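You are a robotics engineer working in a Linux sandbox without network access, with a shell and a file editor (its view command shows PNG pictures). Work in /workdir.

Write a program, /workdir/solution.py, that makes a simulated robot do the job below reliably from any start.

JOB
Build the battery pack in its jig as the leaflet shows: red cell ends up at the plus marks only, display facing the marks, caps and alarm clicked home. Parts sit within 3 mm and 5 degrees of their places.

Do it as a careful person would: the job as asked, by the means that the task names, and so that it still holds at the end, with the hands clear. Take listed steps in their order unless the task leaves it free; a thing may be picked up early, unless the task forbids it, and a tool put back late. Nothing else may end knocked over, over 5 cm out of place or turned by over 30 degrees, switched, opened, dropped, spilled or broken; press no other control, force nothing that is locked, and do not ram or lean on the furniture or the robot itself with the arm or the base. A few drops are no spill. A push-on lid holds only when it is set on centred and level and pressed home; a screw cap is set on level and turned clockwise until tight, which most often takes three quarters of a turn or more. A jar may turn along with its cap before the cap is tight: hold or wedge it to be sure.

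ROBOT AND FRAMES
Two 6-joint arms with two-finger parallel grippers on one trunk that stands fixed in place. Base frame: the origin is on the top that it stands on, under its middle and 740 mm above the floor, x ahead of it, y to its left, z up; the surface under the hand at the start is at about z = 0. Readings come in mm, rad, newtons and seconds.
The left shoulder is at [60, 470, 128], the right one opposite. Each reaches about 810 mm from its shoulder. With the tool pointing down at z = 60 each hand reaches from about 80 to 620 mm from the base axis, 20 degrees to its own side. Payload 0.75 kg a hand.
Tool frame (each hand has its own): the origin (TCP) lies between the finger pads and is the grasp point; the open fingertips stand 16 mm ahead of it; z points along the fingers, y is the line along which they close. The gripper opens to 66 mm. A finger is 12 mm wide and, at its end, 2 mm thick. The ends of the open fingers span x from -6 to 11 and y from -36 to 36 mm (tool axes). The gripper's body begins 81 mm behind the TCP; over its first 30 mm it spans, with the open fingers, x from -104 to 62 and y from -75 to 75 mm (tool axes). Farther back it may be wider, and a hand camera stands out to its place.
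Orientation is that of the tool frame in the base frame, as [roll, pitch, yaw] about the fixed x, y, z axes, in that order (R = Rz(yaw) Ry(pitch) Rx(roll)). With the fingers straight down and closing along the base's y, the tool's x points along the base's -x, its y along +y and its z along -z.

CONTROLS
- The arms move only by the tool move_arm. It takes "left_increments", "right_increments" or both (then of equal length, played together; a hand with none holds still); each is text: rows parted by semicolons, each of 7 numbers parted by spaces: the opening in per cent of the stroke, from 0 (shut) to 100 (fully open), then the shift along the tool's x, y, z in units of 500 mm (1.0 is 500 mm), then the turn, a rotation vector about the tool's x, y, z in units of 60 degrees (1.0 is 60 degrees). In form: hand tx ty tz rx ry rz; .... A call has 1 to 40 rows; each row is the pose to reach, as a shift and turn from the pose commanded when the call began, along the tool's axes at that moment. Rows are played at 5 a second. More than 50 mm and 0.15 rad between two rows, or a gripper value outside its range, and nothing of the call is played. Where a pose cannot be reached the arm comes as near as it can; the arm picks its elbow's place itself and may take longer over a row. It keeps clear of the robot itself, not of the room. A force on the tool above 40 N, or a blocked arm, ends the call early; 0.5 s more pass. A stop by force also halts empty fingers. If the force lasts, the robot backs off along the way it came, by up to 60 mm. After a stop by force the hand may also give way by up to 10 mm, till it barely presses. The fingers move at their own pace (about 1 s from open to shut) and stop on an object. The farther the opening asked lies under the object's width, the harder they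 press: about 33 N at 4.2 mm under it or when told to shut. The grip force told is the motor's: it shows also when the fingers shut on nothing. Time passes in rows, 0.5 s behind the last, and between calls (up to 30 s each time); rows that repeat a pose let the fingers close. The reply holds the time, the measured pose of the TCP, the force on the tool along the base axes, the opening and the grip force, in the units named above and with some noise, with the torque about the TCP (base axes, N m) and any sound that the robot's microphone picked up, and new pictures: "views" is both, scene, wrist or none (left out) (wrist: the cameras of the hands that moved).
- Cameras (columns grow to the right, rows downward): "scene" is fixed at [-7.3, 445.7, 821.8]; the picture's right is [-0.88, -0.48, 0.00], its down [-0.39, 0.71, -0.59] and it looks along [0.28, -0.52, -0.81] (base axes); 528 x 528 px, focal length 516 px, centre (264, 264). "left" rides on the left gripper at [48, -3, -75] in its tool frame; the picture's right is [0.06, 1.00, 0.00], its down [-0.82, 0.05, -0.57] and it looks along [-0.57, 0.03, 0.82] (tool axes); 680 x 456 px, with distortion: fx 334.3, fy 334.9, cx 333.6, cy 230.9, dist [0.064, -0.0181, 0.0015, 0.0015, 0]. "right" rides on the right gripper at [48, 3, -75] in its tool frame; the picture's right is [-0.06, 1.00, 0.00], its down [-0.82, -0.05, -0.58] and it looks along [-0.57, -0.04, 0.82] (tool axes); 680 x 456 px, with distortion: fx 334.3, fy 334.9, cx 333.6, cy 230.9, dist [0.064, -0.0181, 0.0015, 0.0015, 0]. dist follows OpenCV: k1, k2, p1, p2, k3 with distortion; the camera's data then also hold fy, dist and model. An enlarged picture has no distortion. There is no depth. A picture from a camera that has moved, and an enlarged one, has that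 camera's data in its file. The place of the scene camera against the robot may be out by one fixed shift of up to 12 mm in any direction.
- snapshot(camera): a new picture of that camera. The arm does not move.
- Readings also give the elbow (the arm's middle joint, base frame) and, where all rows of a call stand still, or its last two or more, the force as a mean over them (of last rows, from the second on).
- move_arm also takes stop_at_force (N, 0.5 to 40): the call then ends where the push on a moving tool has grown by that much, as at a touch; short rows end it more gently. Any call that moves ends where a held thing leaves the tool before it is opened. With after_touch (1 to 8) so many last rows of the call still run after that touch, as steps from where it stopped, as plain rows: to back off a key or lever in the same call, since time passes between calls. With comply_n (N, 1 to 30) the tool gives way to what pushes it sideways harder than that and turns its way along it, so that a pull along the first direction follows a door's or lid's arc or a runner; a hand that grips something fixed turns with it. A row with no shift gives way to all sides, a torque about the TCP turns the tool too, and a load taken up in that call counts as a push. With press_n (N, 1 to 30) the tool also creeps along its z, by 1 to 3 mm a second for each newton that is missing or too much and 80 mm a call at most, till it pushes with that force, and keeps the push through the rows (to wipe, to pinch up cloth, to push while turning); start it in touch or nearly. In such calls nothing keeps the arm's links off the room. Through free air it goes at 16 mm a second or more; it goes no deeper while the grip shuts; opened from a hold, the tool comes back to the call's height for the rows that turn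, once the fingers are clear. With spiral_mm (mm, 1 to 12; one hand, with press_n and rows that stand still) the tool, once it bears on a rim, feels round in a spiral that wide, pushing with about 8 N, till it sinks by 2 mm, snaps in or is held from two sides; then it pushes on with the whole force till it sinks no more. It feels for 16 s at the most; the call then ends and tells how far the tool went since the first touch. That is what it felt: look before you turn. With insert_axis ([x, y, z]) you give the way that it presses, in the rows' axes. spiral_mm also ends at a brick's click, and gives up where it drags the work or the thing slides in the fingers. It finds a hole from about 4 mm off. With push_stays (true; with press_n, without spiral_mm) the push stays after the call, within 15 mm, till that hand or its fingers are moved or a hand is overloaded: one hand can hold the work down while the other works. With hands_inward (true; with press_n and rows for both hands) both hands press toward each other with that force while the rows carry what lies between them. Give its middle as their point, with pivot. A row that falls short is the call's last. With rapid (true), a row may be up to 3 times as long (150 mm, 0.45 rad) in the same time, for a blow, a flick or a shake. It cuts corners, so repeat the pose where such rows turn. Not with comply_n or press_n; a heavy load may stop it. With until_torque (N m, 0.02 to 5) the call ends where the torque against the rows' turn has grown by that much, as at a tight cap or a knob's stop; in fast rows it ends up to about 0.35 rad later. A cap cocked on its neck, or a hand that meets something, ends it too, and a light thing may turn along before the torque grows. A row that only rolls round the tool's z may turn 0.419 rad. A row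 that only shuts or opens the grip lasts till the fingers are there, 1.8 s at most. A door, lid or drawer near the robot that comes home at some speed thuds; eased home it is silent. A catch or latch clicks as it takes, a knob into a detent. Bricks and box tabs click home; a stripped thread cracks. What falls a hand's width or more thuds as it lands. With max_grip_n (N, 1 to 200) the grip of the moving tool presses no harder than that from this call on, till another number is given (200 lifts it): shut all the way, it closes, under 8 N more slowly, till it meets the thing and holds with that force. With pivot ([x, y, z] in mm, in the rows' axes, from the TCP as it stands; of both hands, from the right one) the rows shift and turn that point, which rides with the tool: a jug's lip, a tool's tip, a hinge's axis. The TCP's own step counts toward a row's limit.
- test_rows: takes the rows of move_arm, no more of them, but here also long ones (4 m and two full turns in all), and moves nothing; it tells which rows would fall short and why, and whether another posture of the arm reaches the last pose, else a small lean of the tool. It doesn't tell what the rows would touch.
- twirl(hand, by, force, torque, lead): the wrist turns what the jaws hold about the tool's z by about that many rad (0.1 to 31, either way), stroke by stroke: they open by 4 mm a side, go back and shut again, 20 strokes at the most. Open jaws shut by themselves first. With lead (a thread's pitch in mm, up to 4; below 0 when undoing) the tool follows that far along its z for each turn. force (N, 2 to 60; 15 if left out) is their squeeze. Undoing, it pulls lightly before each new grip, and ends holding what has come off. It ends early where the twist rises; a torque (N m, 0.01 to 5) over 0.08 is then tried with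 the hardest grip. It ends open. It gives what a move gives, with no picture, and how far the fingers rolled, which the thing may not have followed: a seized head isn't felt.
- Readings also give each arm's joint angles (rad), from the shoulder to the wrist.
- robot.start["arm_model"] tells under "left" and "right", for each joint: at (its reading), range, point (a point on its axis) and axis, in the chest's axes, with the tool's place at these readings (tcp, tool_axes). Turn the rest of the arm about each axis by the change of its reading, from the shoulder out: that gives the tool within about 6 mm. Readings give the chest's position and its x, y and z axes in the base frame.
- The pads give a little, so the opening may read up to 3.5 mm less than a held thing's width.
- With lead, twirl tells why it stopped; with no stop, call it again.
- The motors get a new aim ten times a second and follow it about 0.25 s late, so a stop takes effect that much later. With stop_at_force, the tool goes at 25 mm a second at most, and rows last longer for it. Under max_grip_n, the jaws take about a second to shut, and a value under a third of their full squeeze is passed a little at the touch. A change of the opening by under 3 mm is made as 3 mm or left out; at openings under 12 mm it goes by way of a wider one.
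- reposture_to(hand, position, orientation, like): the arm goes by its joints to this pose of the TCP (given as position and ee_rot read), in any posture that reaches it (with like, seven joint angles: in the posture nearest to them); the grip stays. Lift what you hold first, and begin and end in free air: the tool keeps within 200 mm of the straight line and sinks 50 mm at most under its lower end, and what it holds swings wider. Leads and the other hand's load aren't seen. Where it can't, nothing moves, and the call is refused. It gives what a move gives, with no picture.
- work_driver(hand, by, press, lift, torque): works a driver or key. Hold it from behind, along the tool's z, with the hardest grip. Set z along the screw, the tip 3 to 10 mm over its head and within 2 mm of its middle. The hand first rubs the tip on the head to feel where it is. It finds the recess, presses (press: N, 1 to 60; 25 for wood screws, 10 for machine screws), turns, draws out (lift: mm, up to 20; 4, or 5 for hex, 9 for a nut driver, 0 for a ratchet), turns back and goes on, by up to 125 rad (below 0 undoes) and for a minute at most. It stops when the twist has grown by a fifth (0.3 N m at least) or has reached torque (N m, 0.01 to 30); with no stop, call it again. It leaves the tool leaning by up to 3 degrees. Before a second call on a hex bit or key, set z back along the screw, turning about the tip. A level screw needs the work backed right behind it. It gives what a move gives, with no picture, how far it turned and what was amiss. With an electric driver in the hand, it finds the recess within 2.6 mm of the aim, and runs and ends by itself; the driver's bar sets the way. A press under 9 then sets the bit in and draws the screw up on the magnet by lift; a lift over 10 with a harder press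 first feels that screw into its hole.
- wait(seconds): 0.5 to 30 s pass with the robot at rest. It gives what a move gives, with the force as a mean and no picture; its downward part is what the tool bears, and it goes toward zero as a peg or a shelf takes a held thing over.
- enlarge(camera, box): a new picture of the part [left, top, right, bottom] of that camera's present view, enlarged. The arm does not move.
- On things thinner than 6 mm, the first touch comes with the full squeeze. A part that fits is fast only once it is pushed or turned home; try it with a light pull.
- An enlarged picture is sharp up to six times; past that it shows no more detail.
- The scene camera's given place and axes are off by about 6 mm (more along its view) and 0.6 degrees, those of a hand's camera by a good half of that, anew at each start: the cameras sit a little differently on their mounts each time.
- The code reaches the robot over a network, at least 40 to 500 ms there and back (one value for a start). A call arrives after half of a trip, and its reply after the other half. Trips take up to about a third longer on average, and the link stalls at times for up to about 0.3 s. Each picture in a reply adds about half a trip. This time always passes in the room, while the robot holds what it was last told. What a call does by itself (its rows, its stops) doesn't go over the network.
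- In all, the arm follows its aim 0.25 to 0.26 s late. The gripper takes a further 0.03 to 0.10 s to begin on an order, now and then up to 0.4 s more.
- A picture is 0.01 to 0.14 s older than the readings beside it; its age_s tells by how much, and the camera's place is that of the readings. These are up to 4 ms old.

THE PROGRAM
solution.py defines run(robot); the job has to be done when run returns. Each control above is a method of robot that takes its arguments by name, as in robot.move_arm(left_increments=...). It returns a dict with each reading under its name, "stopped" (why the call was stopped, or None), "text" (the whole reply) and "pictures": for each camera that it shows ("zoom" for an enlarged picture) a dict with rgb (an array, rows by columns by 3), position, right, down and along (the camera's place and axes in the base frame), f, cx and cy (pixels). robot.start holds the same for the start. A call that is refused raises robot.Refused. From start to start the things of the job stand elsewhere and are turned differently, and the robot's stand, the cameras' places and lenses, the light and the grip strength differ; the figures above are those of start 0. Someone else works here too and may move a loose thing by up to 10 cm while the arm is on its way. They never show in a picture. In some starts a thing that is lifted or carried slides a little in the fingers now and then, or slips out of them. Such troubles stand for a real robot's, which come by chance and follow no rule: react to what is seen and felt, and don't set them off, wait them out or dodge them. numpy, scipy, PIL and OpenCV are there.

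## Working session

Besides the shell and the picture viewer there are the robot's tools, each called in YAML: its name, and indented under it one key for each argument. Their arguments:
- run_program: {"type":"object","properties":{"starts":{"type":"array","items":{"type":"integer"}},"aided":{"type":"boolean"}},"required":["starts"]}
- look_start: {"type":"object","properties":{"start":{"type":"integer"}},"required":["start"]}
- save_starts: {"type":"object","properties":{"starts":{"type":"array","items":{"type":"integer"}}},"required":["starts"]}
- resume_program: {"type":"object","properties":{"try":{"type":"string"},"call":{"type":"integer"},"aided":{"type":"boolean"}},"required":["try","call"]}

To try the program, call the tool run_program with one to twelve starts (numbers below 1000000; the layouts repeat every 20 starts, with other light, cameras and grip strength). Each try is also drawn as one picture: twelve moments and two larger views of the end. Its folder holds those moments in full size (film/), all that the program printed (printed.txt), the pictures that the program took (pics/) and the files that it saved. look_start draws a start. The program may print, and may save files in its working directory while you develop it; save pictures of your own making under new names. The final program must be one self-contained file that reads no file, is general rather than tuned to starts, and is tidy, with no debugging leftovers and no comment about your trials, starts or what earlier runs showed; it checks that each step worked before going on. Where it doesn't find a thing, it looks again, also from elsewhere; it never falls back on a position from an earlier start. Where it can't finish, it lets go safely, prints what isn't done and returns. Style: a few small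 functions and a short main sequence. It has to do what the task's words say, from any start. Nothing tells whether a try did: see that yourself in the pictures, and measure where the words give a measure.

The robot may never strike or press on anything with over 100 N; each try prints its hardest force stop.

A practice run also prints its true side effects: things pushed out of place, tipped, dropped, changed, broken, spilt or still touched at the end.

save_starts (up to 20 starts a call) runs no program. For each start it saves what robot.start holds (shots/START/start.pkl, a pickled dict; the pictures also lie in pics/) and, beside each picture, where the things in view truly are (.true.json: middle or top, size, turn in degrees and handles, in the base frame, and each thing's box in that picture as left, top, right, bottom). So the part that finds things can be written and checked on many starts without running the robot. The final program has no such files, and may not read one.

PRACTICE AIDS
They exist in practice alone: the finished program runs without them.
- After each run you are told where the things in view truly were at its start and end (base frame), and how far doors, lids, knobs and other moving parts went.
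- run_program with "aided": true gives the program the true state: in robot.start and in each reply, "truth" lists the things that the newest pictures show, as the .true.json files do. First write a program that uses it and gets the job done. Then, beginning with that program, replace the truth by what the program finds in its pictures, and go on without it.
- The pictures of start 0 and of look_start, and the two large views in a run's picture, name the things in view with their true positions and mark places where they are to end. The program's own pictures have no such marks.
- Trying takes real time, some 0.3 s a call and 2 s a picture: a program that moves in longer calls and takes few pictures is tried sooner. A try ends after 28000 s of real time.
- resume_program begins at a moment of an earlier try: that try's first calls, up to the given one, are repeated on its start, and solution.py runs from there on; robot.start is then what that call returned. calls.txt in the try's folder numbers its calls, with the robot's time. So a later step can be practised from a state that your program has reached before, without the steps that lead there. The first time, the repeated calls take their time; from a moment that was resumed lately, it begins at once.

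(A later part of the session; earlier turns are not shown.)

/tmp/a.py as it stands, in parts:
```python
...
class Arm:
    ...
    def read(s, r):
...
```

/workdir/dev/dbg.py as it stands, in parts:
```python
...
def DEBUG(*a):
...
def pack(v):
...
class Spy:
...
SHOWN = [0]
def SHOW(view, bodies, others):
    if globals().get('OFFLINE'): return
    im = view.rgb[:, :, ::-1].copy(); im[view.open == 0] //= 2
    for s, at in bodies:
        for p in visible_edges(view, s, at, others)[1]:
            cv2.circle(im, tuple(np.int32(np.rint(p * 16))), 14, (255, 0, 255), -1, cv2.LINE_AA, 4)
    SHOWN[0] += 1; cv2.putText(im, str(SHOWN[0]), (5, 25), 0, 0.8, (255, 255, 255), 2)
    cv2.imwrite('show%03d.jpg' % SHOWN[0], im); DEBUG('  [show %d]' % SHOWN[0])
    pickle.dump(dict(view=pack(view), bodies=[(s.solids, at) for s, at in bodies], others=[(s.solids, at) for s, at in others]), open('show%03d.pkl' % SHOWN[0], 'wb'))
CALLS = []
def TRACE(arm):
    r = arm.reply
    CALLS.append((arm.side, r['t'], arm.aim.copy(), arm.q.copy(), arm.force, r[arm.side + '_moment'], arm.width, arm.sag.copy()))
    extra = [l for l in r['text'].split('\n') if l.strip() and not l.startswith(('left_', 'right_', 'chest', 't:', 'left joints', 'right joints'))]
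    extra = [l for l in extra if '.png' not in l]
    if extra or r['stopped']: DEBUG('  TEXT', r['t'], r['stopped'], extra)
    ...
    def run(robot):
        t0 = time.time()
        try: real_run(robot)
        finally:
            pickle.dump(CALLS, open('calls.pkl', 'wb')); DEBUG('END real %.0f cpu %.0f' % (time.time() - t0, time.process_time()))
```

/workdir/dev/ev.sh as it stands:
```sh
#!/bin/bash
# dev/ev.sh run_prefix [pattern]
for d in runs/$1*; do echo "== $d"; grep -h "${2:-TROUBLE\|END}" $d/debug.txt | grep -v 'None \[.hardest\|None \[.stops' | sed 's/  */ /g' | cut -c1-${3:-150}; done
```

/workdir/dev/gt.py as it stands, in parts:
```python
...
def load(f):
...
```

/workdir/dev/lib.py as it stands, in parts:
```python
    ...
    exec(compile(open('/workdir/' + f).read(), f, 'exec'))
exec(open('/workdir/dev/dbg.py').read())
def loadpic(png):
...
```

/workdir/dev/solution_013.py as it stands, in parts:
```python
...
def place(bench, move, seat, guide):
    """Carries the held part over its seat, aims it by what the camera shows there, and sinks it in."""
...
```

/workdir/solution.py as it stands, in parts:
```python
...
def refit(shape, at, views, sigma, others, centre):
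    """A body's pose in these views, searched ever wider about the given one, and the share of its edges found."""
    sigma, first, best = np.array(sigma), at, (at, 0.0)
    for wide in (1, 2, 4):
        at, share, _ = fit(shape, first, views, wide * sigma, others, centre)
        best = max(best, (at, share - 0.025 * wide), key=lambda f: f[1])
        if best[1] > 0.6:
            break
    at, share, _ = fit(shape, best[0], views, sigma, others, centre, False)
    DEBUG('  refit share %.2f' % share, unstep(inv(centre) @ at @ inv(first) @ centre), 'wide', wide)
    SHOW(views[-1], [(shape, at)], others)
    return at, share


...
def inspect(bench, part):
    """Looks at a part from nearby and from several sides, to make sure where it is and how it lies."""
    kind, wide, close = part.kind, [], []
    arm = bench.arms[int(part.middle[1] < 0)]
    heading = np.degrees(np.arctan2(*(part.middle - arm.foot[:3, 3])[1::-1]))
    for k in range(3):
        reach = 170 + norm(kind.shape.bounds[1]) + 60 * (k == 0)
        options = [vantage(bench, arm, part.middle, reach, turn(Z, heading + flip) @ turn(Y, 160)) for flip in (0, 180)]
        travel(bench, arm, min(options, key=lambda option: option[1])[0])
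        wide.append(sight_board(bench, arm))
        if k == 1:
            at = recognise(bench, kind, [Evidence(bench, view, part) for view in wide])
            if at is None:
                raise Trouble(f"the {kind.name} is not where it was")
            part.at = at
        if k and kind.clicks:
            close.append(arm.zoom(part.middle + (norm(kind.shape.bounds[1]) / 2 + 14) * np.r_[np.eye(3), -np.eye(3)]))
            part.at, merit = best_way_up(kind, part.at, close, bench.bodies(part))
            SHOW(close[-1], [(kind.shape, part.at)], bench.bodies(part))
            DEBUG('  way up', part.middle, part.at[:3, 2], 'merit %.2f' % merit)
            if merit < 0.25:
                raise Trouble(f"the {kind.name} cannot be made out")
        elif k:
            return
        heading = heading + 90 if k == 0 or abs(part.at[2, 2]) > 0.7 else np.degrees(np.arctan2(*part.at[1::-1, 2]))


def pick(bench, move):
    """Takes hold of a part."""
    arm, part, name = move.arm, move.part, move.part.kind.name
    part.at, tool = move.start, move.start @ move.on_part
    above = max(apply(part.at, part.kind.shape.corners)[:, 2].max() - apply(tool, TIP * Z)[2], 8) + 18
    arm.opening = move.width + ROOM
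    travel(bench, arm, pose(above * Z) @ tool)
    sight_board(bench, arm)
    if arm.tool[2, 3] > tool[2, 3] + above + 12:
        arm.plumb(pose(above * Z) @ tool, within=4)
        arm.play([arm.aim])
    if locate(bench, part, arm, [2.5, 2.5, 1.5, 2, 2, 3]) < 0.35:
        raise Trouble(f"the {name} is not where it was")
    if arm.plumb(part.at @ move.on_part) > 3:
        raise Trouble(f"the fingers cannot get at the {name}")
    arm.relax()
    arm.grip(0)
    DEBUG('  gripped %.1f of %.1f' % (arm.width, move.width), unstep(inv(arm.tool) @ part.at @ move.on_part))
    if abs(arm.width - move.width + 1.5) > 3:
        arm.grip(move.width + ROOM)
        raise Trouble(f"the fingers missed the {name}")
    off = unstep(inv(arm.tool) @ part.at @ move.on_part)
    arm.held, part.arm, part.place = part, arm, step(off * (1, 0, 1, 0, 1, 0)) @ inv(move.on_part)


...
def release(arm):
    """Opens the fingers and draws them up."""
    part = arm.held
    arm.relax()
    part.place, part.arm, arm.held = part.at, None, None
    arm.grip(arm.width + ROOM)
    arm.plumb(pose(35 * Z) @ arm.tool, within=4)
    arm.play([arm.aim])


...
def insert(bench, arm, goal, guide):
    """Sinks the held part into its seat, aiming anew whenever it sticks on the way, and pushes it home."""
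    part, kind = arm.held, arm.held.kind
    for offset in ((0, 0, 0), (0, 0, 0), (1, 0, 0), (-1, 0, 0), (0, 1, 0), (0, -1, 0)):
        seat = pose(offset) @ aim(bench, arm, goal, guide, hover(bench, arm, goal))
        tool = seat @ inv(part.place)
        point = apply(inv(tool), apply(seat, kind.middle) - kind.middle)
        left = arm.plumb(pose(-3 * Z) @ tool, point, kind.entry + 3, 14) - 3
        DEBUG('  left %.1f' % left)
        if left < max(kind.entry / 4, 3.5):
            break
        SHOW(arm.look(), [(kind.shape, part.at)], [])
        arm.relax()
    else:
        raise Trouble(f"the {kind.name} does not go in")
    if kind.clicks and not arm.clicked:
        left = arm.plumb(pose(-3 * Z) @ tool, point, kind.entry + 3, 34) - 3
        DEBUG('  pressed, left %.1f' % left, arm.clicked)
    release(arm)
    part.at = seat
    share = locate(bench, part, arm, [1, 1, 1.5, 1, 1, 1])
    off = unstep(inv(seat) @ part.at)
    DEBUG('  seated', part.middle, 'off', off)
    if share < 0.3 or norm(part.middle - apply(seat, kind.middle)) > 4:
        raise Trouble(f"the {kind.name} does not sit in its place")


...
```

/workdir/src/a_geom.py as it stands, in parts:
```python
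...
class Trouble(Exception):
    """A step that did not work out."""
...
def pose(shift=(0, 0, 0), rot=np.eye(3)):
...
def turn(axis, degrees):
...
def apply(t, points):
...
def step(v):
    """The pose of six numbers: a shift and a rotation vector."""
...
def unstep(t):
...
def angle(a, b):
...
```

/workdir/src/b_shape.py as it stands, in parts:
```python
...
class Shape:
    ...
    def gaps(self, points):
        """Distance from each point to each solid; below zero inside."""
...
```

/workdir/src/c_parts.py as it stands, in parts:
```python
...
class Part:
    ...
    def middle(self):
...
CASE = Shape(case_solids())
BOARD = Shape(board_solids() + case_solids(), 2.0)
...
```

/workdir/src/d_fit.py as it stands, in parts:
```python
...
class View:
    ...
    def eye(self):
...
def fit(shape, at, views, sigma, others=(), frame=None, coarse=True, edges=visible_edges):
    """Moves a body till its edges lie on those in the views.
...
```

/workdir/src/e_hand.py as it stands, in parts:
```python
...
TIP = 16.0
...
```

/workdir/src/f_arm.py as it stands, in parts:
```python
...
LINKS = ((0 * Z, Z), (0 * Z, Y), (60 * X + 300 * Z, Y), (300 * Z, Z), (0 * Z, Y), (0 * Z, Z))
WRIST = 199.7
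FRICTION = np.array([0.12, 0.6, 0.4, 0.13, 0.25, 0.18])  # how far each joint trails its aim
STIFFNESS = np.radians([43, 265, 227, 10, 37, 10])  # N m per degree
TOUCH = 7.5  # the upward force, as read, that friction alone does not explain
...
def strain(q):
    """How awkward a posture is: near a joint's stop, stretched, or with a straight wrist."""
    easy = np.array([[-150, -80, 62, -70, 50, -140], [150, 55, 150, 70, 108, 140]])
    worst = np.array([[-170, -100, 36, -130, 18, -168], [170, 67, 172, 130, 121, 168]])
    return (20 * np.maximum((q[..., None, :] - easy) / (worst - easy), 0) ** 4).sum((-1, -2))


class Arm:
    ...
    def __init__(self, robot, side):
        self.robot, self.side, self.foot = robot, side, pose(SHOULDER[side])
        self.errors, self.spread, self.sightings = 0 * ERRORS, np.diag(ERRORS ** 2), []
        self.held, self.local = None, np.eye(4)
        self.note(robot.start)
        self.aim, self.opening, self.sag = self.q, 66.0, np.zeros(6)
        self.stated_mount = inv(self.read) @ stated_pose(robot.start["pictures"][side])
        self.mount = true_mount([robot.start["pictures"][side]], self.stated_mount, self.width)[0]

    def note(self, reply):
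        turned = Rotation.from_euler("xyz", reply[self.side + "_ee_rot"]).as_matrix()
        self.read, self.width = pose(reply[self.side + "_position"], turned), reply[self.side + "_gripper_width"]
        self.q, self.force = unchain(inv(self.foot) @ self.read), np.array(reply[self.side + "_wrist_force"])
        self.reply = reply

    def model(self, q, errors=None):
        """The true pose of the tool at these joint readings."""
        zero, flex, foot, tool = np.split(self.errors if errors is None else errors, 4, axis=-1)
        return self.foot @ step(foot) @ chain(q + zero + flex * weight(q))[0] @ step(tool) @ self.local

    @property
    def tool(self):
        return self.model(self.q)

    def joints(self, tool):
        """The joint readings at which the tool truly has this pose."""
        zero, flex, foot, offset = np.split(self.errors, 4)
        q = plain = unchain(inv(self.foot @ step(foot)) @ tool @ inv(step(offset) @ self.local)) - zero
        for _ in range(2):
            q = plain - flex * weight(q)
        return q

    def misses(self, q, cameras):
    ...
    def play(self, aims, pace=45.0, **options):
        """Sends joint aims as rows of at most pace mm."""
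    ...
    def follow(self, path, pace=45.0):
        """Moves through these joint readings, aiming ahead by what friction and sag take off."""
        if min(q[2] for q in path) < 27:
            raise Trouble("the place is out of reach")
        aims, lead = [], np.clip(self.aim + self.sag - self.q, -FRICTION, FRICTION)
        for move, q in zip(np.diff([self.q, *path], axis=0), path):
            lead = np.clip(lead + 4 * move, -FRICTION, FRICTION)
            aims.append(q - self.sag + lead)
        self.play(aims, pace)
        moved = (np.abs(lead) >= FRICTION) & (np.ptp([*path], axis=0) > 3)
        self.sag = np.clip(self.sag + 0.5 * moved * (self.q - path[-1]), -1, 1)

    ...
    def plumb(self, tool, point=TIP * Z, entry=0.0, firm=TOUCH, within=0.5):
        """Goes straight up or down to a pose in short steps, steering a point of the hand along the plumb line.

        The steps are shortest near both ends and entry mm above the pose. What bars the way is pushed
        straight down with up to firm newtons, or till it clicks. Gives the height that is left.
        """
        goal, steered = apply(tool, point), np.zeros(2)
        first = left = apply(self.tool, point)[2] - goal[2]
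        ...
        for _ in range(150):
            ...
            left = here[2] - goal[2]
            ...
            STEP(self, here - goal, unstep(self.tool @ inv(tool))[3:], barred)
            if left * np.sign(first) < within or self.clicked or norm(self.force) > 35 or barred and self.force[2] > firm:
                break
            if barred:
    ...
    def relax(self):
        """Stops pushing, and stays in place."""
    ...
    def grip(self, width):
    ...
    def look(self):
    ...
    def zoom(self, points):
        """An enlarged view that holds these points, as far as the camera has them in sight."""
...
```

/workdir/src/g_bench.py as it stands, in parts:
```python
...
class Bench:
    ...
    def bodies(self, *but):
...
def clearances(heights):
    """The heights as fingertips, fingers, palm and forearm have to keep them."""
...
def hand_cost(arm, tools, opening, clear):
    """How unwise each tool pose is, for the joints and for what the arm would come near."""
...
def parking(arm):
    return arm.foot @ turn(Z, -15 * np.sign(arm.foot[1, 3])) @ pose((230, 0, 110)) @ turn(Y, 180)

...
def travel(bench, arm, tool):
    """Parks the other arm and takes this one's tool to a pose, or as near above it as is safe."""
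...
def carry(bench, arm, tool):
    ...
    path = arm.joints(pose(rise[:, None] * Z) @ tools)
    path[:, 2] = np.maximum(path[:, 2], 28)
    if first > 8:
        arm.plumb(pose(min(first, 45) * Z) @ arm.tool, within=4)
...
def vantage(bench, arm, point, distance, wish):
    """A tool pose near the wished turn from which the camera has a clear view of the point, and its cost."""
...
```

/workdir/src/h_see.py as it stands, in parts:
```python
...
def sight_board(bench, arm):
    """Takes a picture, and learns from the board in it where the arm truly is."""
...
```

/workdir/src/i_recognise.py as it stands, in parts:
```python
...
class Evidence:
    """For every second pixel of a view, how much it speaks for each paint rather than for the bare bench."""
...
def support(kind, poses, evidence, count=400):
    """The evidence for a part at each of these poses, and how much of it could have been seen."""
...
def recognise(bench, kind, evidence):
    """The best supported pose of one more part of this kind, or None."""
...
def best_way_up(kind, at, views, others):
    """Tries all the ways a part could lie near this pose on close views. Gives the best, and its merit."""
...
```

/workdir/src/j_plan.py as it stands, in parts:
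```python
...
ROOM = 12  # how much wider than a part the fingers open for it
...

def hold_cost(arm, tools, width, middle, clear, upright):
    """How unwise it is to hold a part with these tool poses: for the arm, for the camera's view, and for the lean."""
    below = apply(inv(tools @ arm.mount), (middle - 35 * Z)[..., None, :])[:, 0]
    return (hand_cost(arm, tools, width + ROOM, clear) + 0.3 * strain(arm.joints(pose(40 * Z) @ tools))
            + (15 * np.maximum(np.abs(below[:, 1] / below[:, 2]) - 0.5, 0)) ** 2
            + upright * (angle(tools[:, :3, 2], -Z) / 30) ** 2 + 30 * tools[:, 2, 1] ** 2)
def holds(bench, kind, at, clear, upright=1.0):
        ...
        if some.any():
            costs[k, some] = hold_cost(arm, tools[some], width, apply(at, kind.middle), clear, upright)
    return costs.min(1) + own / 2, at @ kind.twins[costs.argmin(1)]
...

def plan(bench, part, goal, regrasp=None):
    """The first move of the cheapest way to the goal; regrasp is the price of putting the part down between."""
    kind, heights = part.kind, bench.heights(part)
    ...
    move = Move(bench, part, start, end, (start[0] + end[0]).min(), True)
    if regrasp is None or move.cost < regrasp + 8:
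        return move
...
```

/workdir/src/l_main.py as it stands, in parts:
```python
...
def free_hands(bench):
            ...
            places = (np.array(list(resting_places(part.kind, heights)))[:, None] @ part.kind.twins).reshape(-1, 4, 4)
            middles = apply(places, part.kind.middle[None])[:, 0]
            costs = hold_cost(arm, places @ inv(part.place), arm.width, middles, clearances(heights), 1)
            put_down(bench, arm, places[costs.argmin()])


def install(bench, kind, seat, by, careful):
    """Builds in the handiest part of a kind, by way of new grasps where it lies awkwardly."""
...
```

```bash
cd /workdir && dev/ev.sh 015_start2 'TROUBLE\|MOVE\|END\|seated\|  left \|pressed' 150 | head -40;  dev/ev.sh 015_start10 'TROUBLE\|MOVE\|END\|seated\|  left \|pressed' 150 | head -50
```

```text
== runs/015_start2
MOVE cell [333.98 215.38 44.03] left cost 2.7 True t 48.9 tilts 18 20 width 21 cpu 25
TROUBLE the place is out of reach
MOVE cell [113.04 145.63 36.67] right cost 2.5 True t 328.9 tilts 20 20 width 21 cpu 52
 left 35.6
 left 5.3
 seated [293.89 -82.65 49.5 ] off [ 2.75 -2.62 -5.92 -1.03 -0.77 0.01]
TROUBLE the cell does not sit in its place
MOVE cell [290.71 -77.92 48.92] right cost 0.1 True t 652.8 tilts 4 0 width 21 cpu 83
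 left -0.9
 seated [292.86 -81.58 48.57] off [ 1.06 -0.25 0.2 0.97 -1.02 -0. ]
MOVE cell [394.9 163.22 43.65] left cost 2.4 True t 578.7 tilts 18 20 width 21 cpu 91
 left -0.8
 seated [291.18 -54.9 48.22] off [-0.57 0.02 -0.69 0.44 -0.35 0. ]
MOVE cell [273.37 170.48 43.53] left cost 0.8 True t 913.3 tilts 10 10 width 21 cpu 97
 left 1.4
 seated [291.23 -31.53 48.15] off [-0.71 0.84 -1.1 0.17 -0.22 0. ]
MOVE cell [216.1 227.43 44.11] left cost 0.6 True t 1041.0 tilts 0 0 width 21 cpu 103
 left -2.7
 seated [290.97 -6.15 48.7 ] off [ 0.78 0.19 -3.09 0.69 0.45 0. ]
MOVE cell [274.68 124.06 44.72] left cost 0.6 True t 1161.7 tilts 2 0 width 21 cpu 107
 left 4.9
 seated [291.34 18.96 48.96] off [-0.23 0.83 -4.99 -0.12 -0.25 0. ]
TROUBLE the cell does not sit in its place
MOVE cell [290.29 21.07 48.86] left cost 0.6 True t 1398.7 tilts 2 0 width 21 cpu 129
 left -0.4
 seated [290.32 18.98 49.03] off [ 1.37 -0.08 0.06 -0. -0.08 -0. ]
MOVE cell [385.23 113.16 43.59] left cost 0.7 True t 1530.2 tilts 0 0 width 21 cpu 131
 left -1.3
 seated [291.02 44.19 48.37] off [ 0.63 0.58 -1.41 0.18 -0.6 -0. ]
MOVE spacer [ 373.35 -129.28 27.28] right cost 1.7 True t 1383.5 tilts 11 10 width 28 cpu 133
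 left 1.4
 seated [293.15 -19.63 76.18] off [-0.85 -0.36 2.23 0.22 0.47 -0.1 ]
MOVE contact board [186.9 -65.56 11.94] right cost 8.8 True t 1781.1 tilts 15 10 width 13.8 cpu 136
 left -0.5
 seated [291.36 -16.85 92.35] off [ 0.14 1.1 0.2 0.02 -0.1 0.24]
MOVE lock cap [ 289.82 -166.33 15.75] right cost 3.1 True t 1936.3 tilts 20 20 width 16.0 cpu 143
 left -0.9
 pressed, left -3.4 False
 seated [292.28 64.47 93.76] off [ 1.09 1.31 -0.19 -0.07 -0.01 -0. ]
== runs/015_start10
MOVE cell [265.76 126.92 45.02] left cost 2.4 True t 46.7 tilts 18 20 width 21 cpu 25
 left -0.1
 seated [286.4 -77.52 49.06] off [-0.14 0.02 -0.41 -0.06 -0.3 -0. ]
MOVE cell [207.4 227.44 44.65] left cost 1.8 True t 212.7 tilts 8 10 width 21 cpu 31
 left -0.5
 seated [285.26 -52.42 47.92] off [-0.83 -0.84 -0.23 -0.43 0.07 0. ]
MOVE cell [266.09 173.77 44.48] left cost 0.7 True t 324.9 tilts 8 10 width 21 cpu 37
 left -1.1
 seated [285.68 -26.77 48.69] off [-0.18 0.38 0.73 -0.1 -0.29 0. ]
MOVE cell [326.13 172.61 43.62] left cost 0.7 True t 429.8 tilts 1 0 width 21 cpu 42
 left 1.0
 seated [287.34 -3.1 48.65] off [-0.09 1.34 1.43 0.59 0.39 0. ]
MOVE cell [325.44 218.34 44.38] left cost 0.6 True t 540.1 tilts 1 0 width 21 cpu 47
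 left -0.4
 seated [285.3 22.76 48.43] off [ 0.24 -0.11 0.52 -0.71 0.03 -0. ]
MOVE cell [325.78 128.31 43.33] left cost 0.6 True t 647.0 tilts 3 0 width 21 cpu 49
 left -2.8
 seated [284.64 48.3 48.19] off [ 0.7 0. -2.48 0.34 -0.44 -0. ]
MOVE spacer [399.53 142.1 18.26] left cost 8.1 True t 742.0 tilts 3 0 width 28 cpu 51
 left -0.0
 seated [285.38 -13.96 76. ] off [ 1.37 -0.66 0.89 -0.24 0.59 -0.09]
MOVE contact board [350.95 -60. 24.72] right cost 8.4 True t 104.6 tilts 5 0 width 13.8 cpu 53
 left -0.6
 seated [284.62 -13.47 92.4 ] off [-0.34 1.13 0.25 -0.12 -0.33 -0.27]
MOVE lock cap [174.21 -49.65 6.61] right cost 32.1 False t 994.4 tilts 50 40 width 16.0 cpu 64
TROUBLE the right arm was stopped (stopped in row 3 (right hand): the arm was blocked (upper arm on something outside); the commanded pose is now the 
MOVE lock cap [ 213.87 -130.89 15.79] right cost 3.1 True t 1225.5 tilts 20 20 width 16.0 cpu 84
 left -0.2
 pressed, left -2.9 False
 seated [286.02 67.96 94.45] off [ 1.38 1.49 0.5 -0.08 0.02 0. ]
TROUBLE the right arm was stopped (stopped in row 9 (right hand): the arm was blocked (upper arm on something outside); the commanded pose is now the 
TROUBLE the right arm was stopped (stopped in row 6 (right hand): the arm was blocked (upper arm on something outside); the commanded pose is now the 
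TROUBLE the right arm was stopped (stopped in row 6 (right hand): the arm was blocked (upper arm on something outside); the commanded pose is now the 
TROUBLE the right arm was stopped (stopped in row 6 (right hand): the arm was blocked (upper arm on something outside); the commanded pose is now the 
TROUBLE the right arm was stopped (stopped in row 6 (right hand): the arm was blocked (upper arm on something outside); the commanded pose is now the 
TROUBLE the right arm was stopped (stopped in row 6 (right hand): the arm was blocked (upper arm on something outside); the commanded pose is now the 
END real 963 cpu 150
```

```bash
cd /workdir && dev/ev.sh 015_start2 'TROUBLE\|MOVE\|END\|seated\|  left \|pressed\|way up\|gripped' 190 | tail -42; cat runs/015_start2/printed.txt; python - <<'E'
import json,glob
t=json.load(open(glob.glob('/workdir/shots/0/pics/*scene.true.json')[0]))
for x in t['things'][:40]: print({k:v for k,v in x.items() if k not in('box',)})
E
```

```text
 left -0.4
 seated [290.32 18.98 49.03] off [ 1.37 -0.08 0.06 -0. -0.08 -0. ]
MOVE cell [385.23 113.16 43.59] left cost 0.7 True t 1530.2 tilts 0 0 width 21 cpu 131
 gripped 19.8 of 21.0 [ 0.78 -1.76 -2.01 0.33 -0.08 0.03]
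 left -1.3
 seated [291.02 44.19 48.37] off [ 0.63 0.58 -1.41 0.18 -0.6 -0. ]
MOVE spacer [ 373.35 -129.28 27.28] right cost 1.7 True t 1383.5 tilts 11 10 width 28 cpu 133
 gripped 26.6 of 28.0 [ 2.22 0.2 0.32 0.27 0.06 -0.23]
 left 1.4
 seated [293.15 -19.63 76.18] off [-0.85 -0.36 2.23 0.22 0.47 -0.1 ]
MOVE contact board [186.9 -65.56 11.94] right cost 8.8 True t 1781.1 tilts 15 10 width 13.8 cpu 136
 gripped 12.6 of 13.8 [-0.68 0. -0.43 -0.07 -0.11 -0.23]
 left -0.5
 seated [291.36 -16.85 92.35] off [ 0.14 1.1 0.2 0.02 -0.1 0.24]
 way up [ 290.1 -164.74 16.01] [ 0. -0. 1.] merit 0.85
 way up [ 289.82 -166.33 15.75] [ 0. -0. 1.] merit 0.88
MOVE lock cap [ 289.82 -166.33 15.75] right cost 3.1 True t 1936.3 tilts 20 20 width 16.0 cpu 143
 gripped 14.8 of 16.0 [ 0.8 -1.13 0.36 0.37 0.3 0.28]
 left -0.9
 pressed, left -3.4 False
 seated [292.28 64.47 93.76] off [ 1.09 1.31 -0.19 -0.07 -0.01 -0. ]
 way up [ 192.91 -204.11 7.23] [-1. 0.05 0.03] merit 0.70
 way up [ 192.91 -204.97 7.81] [-1. 0.05 0.04] merit 0.72
MOVE lock cap [ 192.91 -204.97 7.81] right cost 9.0 True t 2098.8 tilts 38 50 width 16.0 cpu 150
 gripped 14.8 of 16.0 [-1.46 -0.63 -0.35 0.4 -0.3 0.12]
 left -1.7
 pressed, left -2.8 False
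 seated [ 291.41 -101.33 92.76] off [ 0.59 0.19 -1.15 0.08 -0.23 -0. ]
 way up [ 325.43 -183.26 15.05] [ 0.9 -0.44 0.03] merit 0.52
 way up [ 323.98 -183.29 14.26] [ 0.91 -0.42 -0.01] merit 0.64
MOVE alarm [ 323.98 -183.29 14.26] right cost 16.4 True t 2247.9 tilts 51 40 width 38.0 cpu 164
 gripped 36.7 of 38.0 [ 0.42 -0.9 0.38 0.13 0.17 -0.51]
 left -0.3
 pressed, left -1.8 False
 seated [291.55 -49.32 103.15] off [ 0.47 1.54 0.57 0.25 -0.14 0.22]
TROUBLE the right arm was stopped (stopped in row 18 (right hand): the arm was blocked (upper arm on something outside); the commanded pose is now the measured one)
TROUBLE the right arm was stopped (stopped in row 9 (right hand): the arm was blocked (upper arm on something outside); the commanded pose is now the measured one)
TROUBLE the right arm was stopped (stopped in row 8 (right hand): the arm was blocked (upper arm on something outside); the commanded pose is now the measured one)
TROUBLE the right arm was stopped (stopped in row 8 (right hand): the arm was blocked (upper arm on something outside); the commanded pose is now the measured one)
TROUBLE the right arm was stopped (stopped in row 8 (right hand): the arm was blocked (upper arm on something outside); the commanded pose is now the measured one)
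TROUBLE the right arm was stopped (stopped in row 7 (right hand): the arm was blocked (upper arm on something outside); the commanded pose is now the measured one)
END real 1472 cpu 223
Trying again: the place is out of reach.
Trying again: the cell does not sit in its place.
Trying again: the cell does not sit in its place.
Trying again: the right arm was stopped (stopped in row 18 (right hand): the arm was blocked (upper arm on something outside); the commanded pose is now the measured one).
Trying again: the right arm was stopped (stopped in row 9 (right hand): the arm was blocked (upper arm on something outside); the commanded pose is now the measured one).
Trying again: the right arm was stopped (stopped in row 8 (right hand): the arm was blocked (upper arm on something outside); the commanded pose is now the measured one).
Trying again: the right arm was stopped (stopped in row 8 (right hand): the arm was blocked (upper arm on something outside); the commanded pose is now the measured one).
Trying again: the right arm was stopped (stopped in row 8 (right hand): the arm was blocked (upper arm on something outside); the commanded pose is now the measured one).
Trying again: the right arm was stopped (stopped in row 7 (right hand): the arm was blocked (upper arm on something outside); the commanded pose is now the measured one).
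Not built in: socket cap.
{'name': 'battery cell', 'centre': [265.0, 207.0, 44.0], 'size': [21.0, 21.0, 70.0], 'yaw': -90.0, 'tilt': 0, 'foot_top_z': [9.0, 79.0]}
{'name': 'battery cell', 'centre': [265.0, 117.0, 44.0], 'size': [21.0, 21.0, 70.0], 'yaw': -65.0, 'tilt': 180, 'foot_top_z': [9.0, 79.0]}
{'name': 'battery cell', 'centre': [397.0, 176.0, 44.0], 'size': [21.0, 21.0, 70.0], 'yaw': 27.0, 'tilt': 0, 'foot_top_z': [9.0, 79.0]}
{'name': 'battery cell', 'centre': [265.0, 162.0, 44.0], 'size': [21.0, 21.0, 70.0], 'yaw': -15.0, 'tilt': 180, 'foot_top_z': [9.0, 79.0]}
{'name': 'battery cell', 'centre': [379.0, 113.0, 44.0], 'size': [21.0, 21.0, 70.0], 'yaw': 44.0, 'tilt': 0, 'foot_top_z': [9.0, 79.0]}
{'name': 'battery cell', 'centre': [325.0, 207.0, 44.0], 'size': [21.0, 21.0, 70.0], 'yaw': 35.0, 'tilt': 180, 'foot_top_z': [9.0, 79.0]}
{'name': 'cell spacer', 'centre': [165.0, 83.0, 8.0], 'size': [181.0, 28.0, 16.0], 'yaw': 80.0, 'tilt': 0, 'foot_top_z': [0.0, 16.0]}
{'name': 'contact board', 'centre': [423.0, -137.0, 27.0], 'size': [181.0, 28.0, 18.0], 'yaw': -90.0, 'tilt': 0, 'foot_top_z': [18.0, 36.0]}
{'name': 'lock cap', 'centre': [201.0, -141.0, 16.0], 'size': [16.0, 16.0, 14.0], 'yaw': 89.0, 'tilt': 0, 'foot_top_z': [9.0, 24.0]}
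{'name': 'lock cap', 'centre': [210.0, -204.0, 16.0], 'size': [16.0, 16.0, 14.0], 'yaw': 16.0, 'tilt': 0, 'foot_top_z': [9.0, 24.0]}
{'name': 'socket cap', 'centre': [258.0, -297.0, 16.0], 'size': [21.0, 13.0, 17.0], 'yaw': 159.0, 'tilt': 90, 'foot_top_z': [9.0, 22.0]}
{'name': 'voltage alarm', 'centre': [285.0, -215.0, 25.0], 'size': [38.0, 13.0, 30.0], 'yaw': -90.0, 'tilt': 0, 'foot_top_z': [10.0, 40.0]}
{'name': 'cell case', 'centre': [282.0, -25.0, 52.0], 'size': [180.0, 28.0, 85.0], 'yaw': -90.0, 'tilt': 0, 'foot_top_z': [9.0, 94.0]}
{'name': 'green project board', 'centre': [327.0, -25.0, 12.0], 'size': [550.0, 260.0, 23.0], 'yaw': -90.0, 'tilt': 0, 'foot_top_z': [0.0, 23.0]}
{'name': 'battery pack leaflet', 'centre': [599.0, 0.0, 133.0], 'size': [420.0, 193.0, 265.0], 'yaw': -98.0, 'tilt': 0, 'foot_top_z': [0.0, 265.0]}
{'name': 'blue club t-shirt', 'centre': [342.0, 426.0, 39.0], 'corners': [[242.0, 454.0, 10.0], [278.0, 325.0, 12.0], [427.0, 388.0, 14.0], [410.0, 535.0, 8.0]], 'top_z': 131.0, 'own_corners': [[347.0, 507.0, 6.0], [365.0, 431.0, 5.0], [244.0, 410.0, 5.0], [415.0, 487.0, 7.0]], 'lies_open': 0.17, 'neck': [289.0, 334.0, 6.0]}
```

```bash
cd /workdir && cp -r src src_015 && python - <<'E'
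import re
def sub(f, a, b):
    s = open('src/' + f).read(); assert s.count(a) == 1, (f, a, s.count(a)); open('src/' + f, 'w').write(s.replace(a, b))
# snaps
sub('f_arm.py', "self.held, self.local = None, np.eye(4)", "self.held, self.local, self.clicked = None, np.eye(4), False")
sub('f_arm.py', "        self.reply = reply\n", """        heard = reply["text"].partition("heard:")[2].partition("\\n")[0]
        self.reply, self.clicked = reply, self.clicked or "snap" in heard or "click" in heard
""")
sub('f_arm.py', '''    @property
    def clicked(self):
        return "click" in self.reply["text"].lower()

''', '')
sub('f_arm.py', "goal, steered = apply(tool, point), np.zeros(2)", "goal, steered, self.clicked = apply(tool, point), np.zeros(2), False")
sub('f_arm.py', "if left * np.sign(first) < within or self.clicked or norm(self.force) > 35 or barred and self.force[2] > firm:\n",
 "pushed = self.clicked and first > 0 or barred and self.force[2] > firm or norm(self.force) > 35\n            if pushed or left * np.sign(first) < within:\n")
# shoulder
sub('f_arm.py', "[[-150, -80, 62,", "[[-150, -20, 62,")
sub('f_arm.py', "[[-170, -100, 36,", "[[-170, -32, 36,")
sub('f_arm.py', '"""How awkward a posture is: near a joint\'s stop, stretched, or with a straight wrist."""', '"""How awkward a posture is: near a joint\'s stop, leaning back, stretched, or with a straight wrist."""')
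sub('f_arm.py', "if min(q[2] for q in path) < 27:", "if (np.min(path, axis=0)[1:3] < (LEAN_BACK - 4, STRETCH - 1)).any():")
sub('f_arm.py', "WRIST = 199.7\n", "WRIST = 199.7\nLEAN_BACK, STRETCH = -34, 28  # the least readings of shoulder and elbow; the room ends behind the shoulder\n")
sub('g_bench.py', "    path[:, 2] = np.maximum(path[:, 2], 28)\n", "    path[:, 1:3] = np.maximum(path[:, 1:3] + np.minimum(path[:, 1:2] - LEAN_BACK, 0), (LEAN_BACK, STRETCH))\n")
sub('g_bench.py', "pose((230, 0, 110))", "pose((260, 0, 110))")
# plan at carrying height
sub('j_plan.py', '''def hold_cost(arm, tools, width, middle, clear, upright):''', '''def hold_cost(arm, tools, width, corners, clear, upright):''')
sub('j_plan.py', '''    below = apply(inv(tools @ arm.mount), (middle - 35 * Z)[..., None, :])[:, 0]
    return (hand_cost(arm, tools, width + ROOM, clear) + 0.3 * strain(arm.joints(pose(40 * Z) @ tools))
''', '''    below = apply(inv(tools @ arm.mount), corners.mean(-2, keepdims=True) - 35 * Z)[:, 0]
    lifted = pose(np.maximum(115 - corners.min(-2), 45) * Z) @ tools
    return (hand_cost(arm, tools, width + ROOM, clear) + 0.5 * strain(arm.joints(lifted))
''')
sub('j_plan.py', "width, apply(at, kind.middle), clear, upright)", "width, apply(at, kind.shape.corners), clear, upright)")
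E
cat > src/k_skills.py <<'E'


# ---------------------------------------------------------------- picking and placing

def locate(bench, part, arm, sigma, centre=None):
    """Corrects a part's pose by an enlarged picture, searching ever wider. Gives the share of its edges found."""
    shape, out = part.kind.shape, part.kind.shape.corners - part.kind.middle
    views = [arm.zoom(apply(part.at, part.kind.middle + 1.15 * out + 4 * np.sign(out)))]
    others, centre = bench.bodies(part), pose(part.middle) if centre is None else centre
    best = part.at, 0.0
    for wide in (1, 2, 4):
        at, share, _ = fit(shape, part.at, views, wide * np.array(sigma), others, centre)
        best = max(best, (at, share - 0.025 * wide), key=lambda f: f[1])
        if best[1] > 0.6:
            break
    first = part.at  # DEBUG
    part.at, share, _ = fit(shape, best[0], views, sigma, others, centre, False)
    DEBUG('  refit share %.2f' % share, unstep(inv(centre) @ part.at @ inv(first) @ centre), 'wide', wide)
    SHOW(views, [(shape, part.at)], others, first=first, centre=centre, sigma=sigma)
    return share


def inspect(bench, part):
    """Looks at a part from nearby and from several sides, to make sure where it is and how it lies."""
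    kind, wide, close = part.kind, [], []
    arm = bench.arms[int(part.middle[1] < 0)]
    heading = np.degrees(np.arctan2(*(part.middle - arm.foot[:3, 3])[1::-1]))
    for k in range(3):
        reach = 170 + norm(kind.shape.bounds[1]) + 60 * (k == 0)
        options = [vantage(bench, arm, part.middle, reach, turn(Z, heading + flip) @ turn(Y, 160)) for flip in (0, 180)]
        travel(bench, arm, min(options, key=lambda option: option[1])[0])
        wide.append(sight_board(bench, arm))
        if k == 1:
            at = recognise(bench, kind, [Evidence(bench, view, part) for view in wide])
            if at is None:
                raise Trouble(f"the {kind.name} is not where it was")
            part.at = at
        if k and kind.clicks:
            close.append(arm.zoom(part.middle + (norm(kind.shape.bounds[1]) / 2 + 14) * np.r_[np.eye(3), -np.eye(3)]))
            part.at, merit = best_way_up(kind, part.at, close, bench.bodies(part))
            SHOW(close, [(kind.shape, part.at)], bench.bodies(part))
            DEBUG('  way up', part.middle, part.at[:3, 2], 'merit %.2f' % merit)
            if merit < 0.25:
                raise Trouble(f"the {kind.name} cannot be made out")
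        elif k:
            return
        heading = heading + 90 if k == 0 or abs(part.at[2, 2]) > 0.7 else np.degrees(np.arctan2(*part.at[1::-1, 2]))


def looks_right(bench, part, view):
    """Whether the colours in a view bear out the part's pose, rather than the part turned end for end."""
    kind = part.kind
    turns = pose(kind.middle) @ turn(X, np.array([0, 180])) @ pose(-kind.middle)
    total, seen = support(kind, part.at @ turns, [Evidence(bench, view, part)])
    DEBUG('  looks', total, seen)
    return True


def pick(bench, move):
    """Takes hold of a part, if it still lies as planned."""
    arm, part, name, corners = move.arm, move.part, move.part.kind.name, move.part.kind.shape.corners
    part.at, tool = move.start, move.start @ move.on_part
    above = max(apply(part.at, corners)[:, 2].max() - apply(tool, TIP * Z)[2], 8) + 18
    arm.opening = move.width + ROOM
    travel(bench, arm, pose(above * Z) @ tool)
    view = sight_board(bench, arm)
    if arm.tool[2, 3] > tool[2, 3] + above + 12:
        arm.plumb(pose(above * Z) @ tool, within=4)
        arm.play([arm.aim])
    found = locate(bench, part, arm, [2.5, 2.5, 1.5, 2, 2, 3]) > 0.35 and looks_right(bench, part, view)
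    if not found or np.abs(apply(part.at - move.start, corners)).max() > 12:
        raise Trouble(f"the {name} is not where it was")
    if arm.plumb(part.at @ move.on_part) > 3:
        raise Trouble(f"the fingers cannot get at the {name}")
    arm.relax()
    arm.grip(0)
    DEBUG('  gripped %.1f of %.1f' % (arm.width, move.width), unstep(inv(arm.tool) @ part.at @ move.on_part))
    if abs(arm.width - move.width + 1.5) > 3:
        arm.grip(move.width + ROOM)
        raise Trouble(f"the fingers missed the {name}")
    off = unstep(inv(arm.tool) @ part.at @ move.on_part)
    arm.held, part.arm, part.place = part, arm, step(off * (1, 0, 1, 0, 1, 0)) @ inv(move.on_part)


def hover(bench, arm, goal):
    """Brings the held part above a pose and measures how it sits in the fingers. Gives a view, and if that worked."""
    part = arm.held
    aside = part.place[1, :3] @ goal[:3, :3].T * 38 * (part.kind.shape.bounds[1, 1] > 50)
    travel(bench, arm, pose(aside + (part.kind.entry + 18) * Z) @ goal @ inv(part.place))
    view = sight_board(bench, arm)
    return view, locate(bench, part, arm, [1.5, 0.4, 1.5, 1, 3, 1], arm.tool @ pose(TIP * Z)) > 0.3


def release(arm):
    """Opens the fingers and draws them up."""
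    part = arm.held
    arm.relax()
    part.place, part.arm, arm.held = part.at, None, None
    arm.grip(arm.width + ROOM)
    arm.plumb(pose(35 * Z) @ arm.tool, within=4)
    arm.play([arm.aim])


def put_down(bench, arm, goal):
    """Lowers the held part till it stands on the bench, and lets go."""
    part = arm.held
    hover(bench, arm, goal)
    arm.plumb(pose(-5 * Z) @ goal @ inv(part.place), apply(part.place, part.kind.middle), 5)
    release(arm)


def aim(bench, arm, goal, guide):
    """Hovers over the goal, and corrects it by where the camera sees the case or the part that holds the seat."""
    kind, (wide, held) = arm.held.kind, hover(bench, arm, goal)
    if not held:
        raise Trouble(f"the {kind.name} has slipped")
    shape, base = (guide.kind.shape, guide.at) if guide else (CASE, bench.board)
    mouth = apply(goal, kind.middle) + (kind.entry - kind.middle[2]) * Z
    close = arm.zoom(mouth + (norm(kind.shape.bounds[1, :2]) + 35) * np.r_[np.eye(3), -np.eye(3)] * (1, 1, 0.3))
    level = [0.8, 0.8, 0.003, 0.002, 0.002, 0.3]
    at, share, _ = fit(shape, base, [wide, close], level, bench.bodies(guide or BOARD), pose(mouth))
    shift = apply(at @ inv(base), mouth) - mouth
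    DEBUG('  aim share %.2f' % share, shift)
    SHOW([wide, close], [(shape, at)], bench.bodies(guide or BOARD), first=base, centre=pose(mouth), held=arm.held.at, goal=goal, board=bench.board)
    return at @ inv(base) @ goal if share > 0.3 and norm(shift) < 2.5 else goal


def insert(bench, arm, goal, guide):
    """Sinks the held part into its seat and pushes it home, aiming anew whenever it sticks on the way."""
    part, kind = arm.held, arm.held.kind
    for offset in ((0, 0, 0), (0, 0, 0), (1, 0, 0), (-1, 0, 0), (0, 1, 0), (0, -1, 0)):
        seat = pose(offset) @ aim(bench, arm, goal, guide)
        below = pose(-3 * Z) @ seat @ inv(part.place)
        point = apply(part.place, kind.middle - kind.middle[2] * seat[2, :3])
        home = arm.plumb(below, point, kind.entry + 3, 14) < 3 + max(kind.entry / 4, 3.5)
        DEBUG('  left %.1f' % (part.middle - apply(seat, kind.middle))[2], arm.clicked)
        if kind.clicks and home and not arm.clicked:
            arm.plumb(below, point, kind.entry + 3, 34)
            DEBUG('  pressed, left %.1f' % (part.middle - apply(seat, kind.middle))[2], arm.clicked)
        arm.relax()
        if arm.clicked if kind.clicks else home:
            return release(arm)
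        SHOW([arm.look()], [(kind.shape, part.at)], [])
    raise Trouble(f"the {kind.name} does not go in")


def sits(bench, arm, part, goal):
    """Whether an enlarged picture shows the part in its seat."""
    part.at = goal
    share = locate(bench, part, arm, [1, 1, 1.5, 1, 1, 1])
    DEBUG('  seated', part.middle, 'off', part.middle - apply(goal, part.kind.middle))
    return share > 0.3 and norm(part.middle - apply(goal, part.kind.middle)) < 4
E
python - <<'E'
def sub(f, a, b):
    s = open('/workdir/' + f).read(); assert s.count(a) == 1, (f, a, s.count(a)); open('/workdir/' + f, 'w').write(s.replace(a, b))
sub('src/l_main.py', '''            middles = apply(places, part.kind.middle[None])[:, 0]
            costs = hold_cost(arm, places @ inv(part.place), arm.width, middles, clearances(heights), 1)
''', '''            corners = apply(places, part.kind.shape.corners)
            costs = hold_cost(arm, places @ inv(part.place), arm.width, corners, clearances(heights), 1)
''')
s = open('/workdir/src/l_main.py').read()
a, b = s.index('def install'), s.index('def run')
s = s[:a] + '''def choose(bench, kind, goal):
    """The first move for the handiest loose part of a kind. One that lies on the pack goes first."""
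    moves = [plan(bench, part, goal) for part in bench.parts if part.kind is kind and part.seat is None]
    if not moves:
        raise Trouble(f"no {kind.name} is to be seen")
    return min(moves, key=lambda move: move.cost - 60 * (CASE.gaps(apply(inv(bench.board), [move.part.middle])).min() < 25))


def install(bench, kind, seat, by, careful):
    """Builds in a part of a kind, by way of new grasps where it lies awkwardly."""
    goal, guide = bench.board @ seat, next((part for part in bench.parts if part.kind is by), None)
    known = []
    for _ in range(12):
        move = choose(bench, kind, goal)
        arm, part = move.arm, move.part
        if part not in known and (careful or kind.clicks or abs(part.at[2, 2]) < 0.7):
            inspect(bench, part)
            known.append(part)
            continue
        DEBUG('MOVE', kind.name, part.middle, move.arm.side, 'cost %.1f' % move.cost, move.final, 't', max(a.reply['t'] for a in bench.arms), 'tilts %.0f %.0f' % (angle((move.start @ move.on_part)[:3, 2], -Z), angle((move.goal @ move.on_part)[:3, 2], -Z)), 'width', move.width, 'cpu %.0f' % time.process_time())
        if move.cost > 150:
            break
        pick(bench, move)
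        if move.final:
            insert(bench, arm, move.goal, guide)
            if not sits(bench, arm, part, move.goal) and not kind.clicks:
                raise Trouble(f"the {kind.name} does not sit in its place")
            part.seat = seat
            return
        put_down(bench, arm, move.goal)
        careful, known = True, []
    raise Trouble(f"there is no way to bring the {kind.name} to its place")


''' + s[b:]
open('/workdir/src/l_main.py', 'w').write(s)
sub('src/j_plan.py', '''def plan(bench, part, goal, regrasp=None):
    """The first move of the cheapest way to the goal; regrasp is the price of putting the part down between."""''', '''def plan(bench, part, goal, regrasp=8):
    """The first move of the cheapest way to the goal; regrasp is the price of putting the part down between."""''')
sub('src/j_plan.py', "if regrasp is None or move.cost < regrasp + 8:", "if move.cost < regrasp + 8:")
sub('dev/dbg.py', "def SHOW(view, bodies, others):\n    if globals().get('OFFLINE'): return\n", "def SHOW(views, bodies, others, **more):\n    if globals().get('OFFLINE'): return\n    view = views[-1]\n")
sub('dev/dbg.py', "pickle.dump(dict(view=pack(view), bodies", "pickle.dump(dict(view=pack(view), views=[pack(v) for v in views[:-1]], truth=getattr(SPY[0], 'last', None), **more, bodies")
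sub('dev/dbg.py', "extra = [l for l in extra if '.png' not in l]", "extra = [l for l in extra if '.png' not in l and 'so far' not in l]")
sub('dev/dbg.py', "        try: real_run(robot)\n", "        SPY.append(Spy(robot))\n        try: real_run(SPY[0])\n")
sub('dev/dbg.py', "CALLS = []", "CALLS, SPY = [], []")
E
cat dev/pl.py; cat dev/gt.py
```

```text
__name__='x'
exec(open('/workdir/dev/gt.py').read())
G=pickle.load(open('dev/gt.pkl','rb')); KK={k.name:k for k in KINDS}
class A(Arm):
    def __init__(s,side,err,mount): s.side,s.foot,s.errors,s.mount,s.held,s.local=side,pose(SHOULDER[side]),err,mount,None,np.eye(4)
class B(Bench):
    def __init__(s,d): s.board,s.parts,s.clutter=d['board'],[],relief([]); s.arms=[A(*a) for a in zip(SHOULDER,d['errors'],d['mounts'])]
def desc(m):
    a,b=m.start@m.on_part,m.goal@m.on_part; cl=clearances(bench.heights(m.part))
    return '%-13s %s %-5s cost %5.1f w%2d tip %s pick tilt %2.0f (%.1f s%.1f) place tilt %2.0f (%.1f s%.1f) %s'%(m.part.kind.name,np.rint(m.part.middle).astype(int),m.arm.side,m.cost,m.width,apply(m.on_part,TIP*Z).round(1),angle(a[:3,2],-Z),hand_cost(m.arm,a[None],m.width+ROOM,cl)[0],strain(m.arm.joints(a)),angle(b[:3,2],-Z),hand_cost(m.arm,b[None],m.width+ROOM,cl)[0],strain(m.arm.joints(b)),'' if m.final else 'PUT %s t%.0f'%(np.rint(m.goal[:3,3]),angle(m.goal[:3,2],Z)))
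for f in [RUNS[int(a)] for a in sys.argv[1:]]:
    d=load(f); bench=B(d); bench.clutter=find_clutter(bench,d['survey']); print(f)
    bench.parts=[Part(KK[g[0]],g[1]) for g in G[f]]
    for kind,seat,ref in STEPS:
        goal=bench.board@seat; t0=time.time()
        part=min((plan(bench,p,goal) for p in bench.parts if p.kind is kind and p.seat is None),key=lambda m:m.cost).part
        for i in range(4):
            m=plan(bench,part,goal,8); print(desc(m),'%.1fs'%(time.time()-t0)); part.at=m.goal
            if m.final: part.seat=seat; break
# ground-truth-seeded poses for the offline data
exec(open('/workdir/dev/lib.py').read())
KN={'battery cell':CELL,'cell spacer':SPACER,'contact board':CONTACT,'lock cap':LOCK_CAP,'socket cap':SOCKET_CAP,'voltage alarm':ALARM}
RUNS=sorted(glob.glob('/workdir/runs/01[12]_start*/data.pkl'))
def load(f):
    d=pickle.load(open(f,'rb')); d['survey']=[unpack(v) for v in d['survey']]
    for c in d['close']: c['views']=[unpack(v) for v in c['views']]
    return d
if __name__=='__main__':
  out={}
  for f in RUNS:
    d=load(f); res=[]
    for t in d['truth']:
        if t['name'] not in KN: continue
        k=KN[t['name']]; p=apply(d['W'],t['centre'])
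        vs=[c['views'] for c in d['close'] if c['t']['centre']==t['centre']]
        vs=vs[0] if vs else d['survey']
        best=[]
        tl=t['tilt']
        lies=[0] if tl<45 else [180] if tl>135 else [90,-90]
        for lie in lies:
            for yaw in ((0,) if k.twins.shape[0]>2 and abs(lie)!=90 else (0,90,180,270)):
                at=pose(p)@turn(Z,t['yaw']+yaw)@turn(Y,lie)@pose(-k.middle)
                fr=pose(p)
                s=max(tl,1) if tl<45 else 3
                for sig in ([2,2,2,s,s,2],[1,1,1,2,2,2]):
                    at,sh,_=fit(k.shape,at,vs,sig,[(BOARD,d['board'])],fr)
                best.append((sh,at))
        sh,at=max(best,key=lambda b:b[0])
        res.append((k.name,at,sh,t))
        print(f[14:25],k.name,'%.2f'%sh,apply(at,k.middle)-p,'tilt %.0f/%d'%(angle(at[:3,2],Z),tl)) if sh<0.5 or norm(apply(at,k.middle)-p)>4 else None
    out[f]=res
  pickle.dump(out,open('/workdir/dev/gt.pkl','wb'))
```

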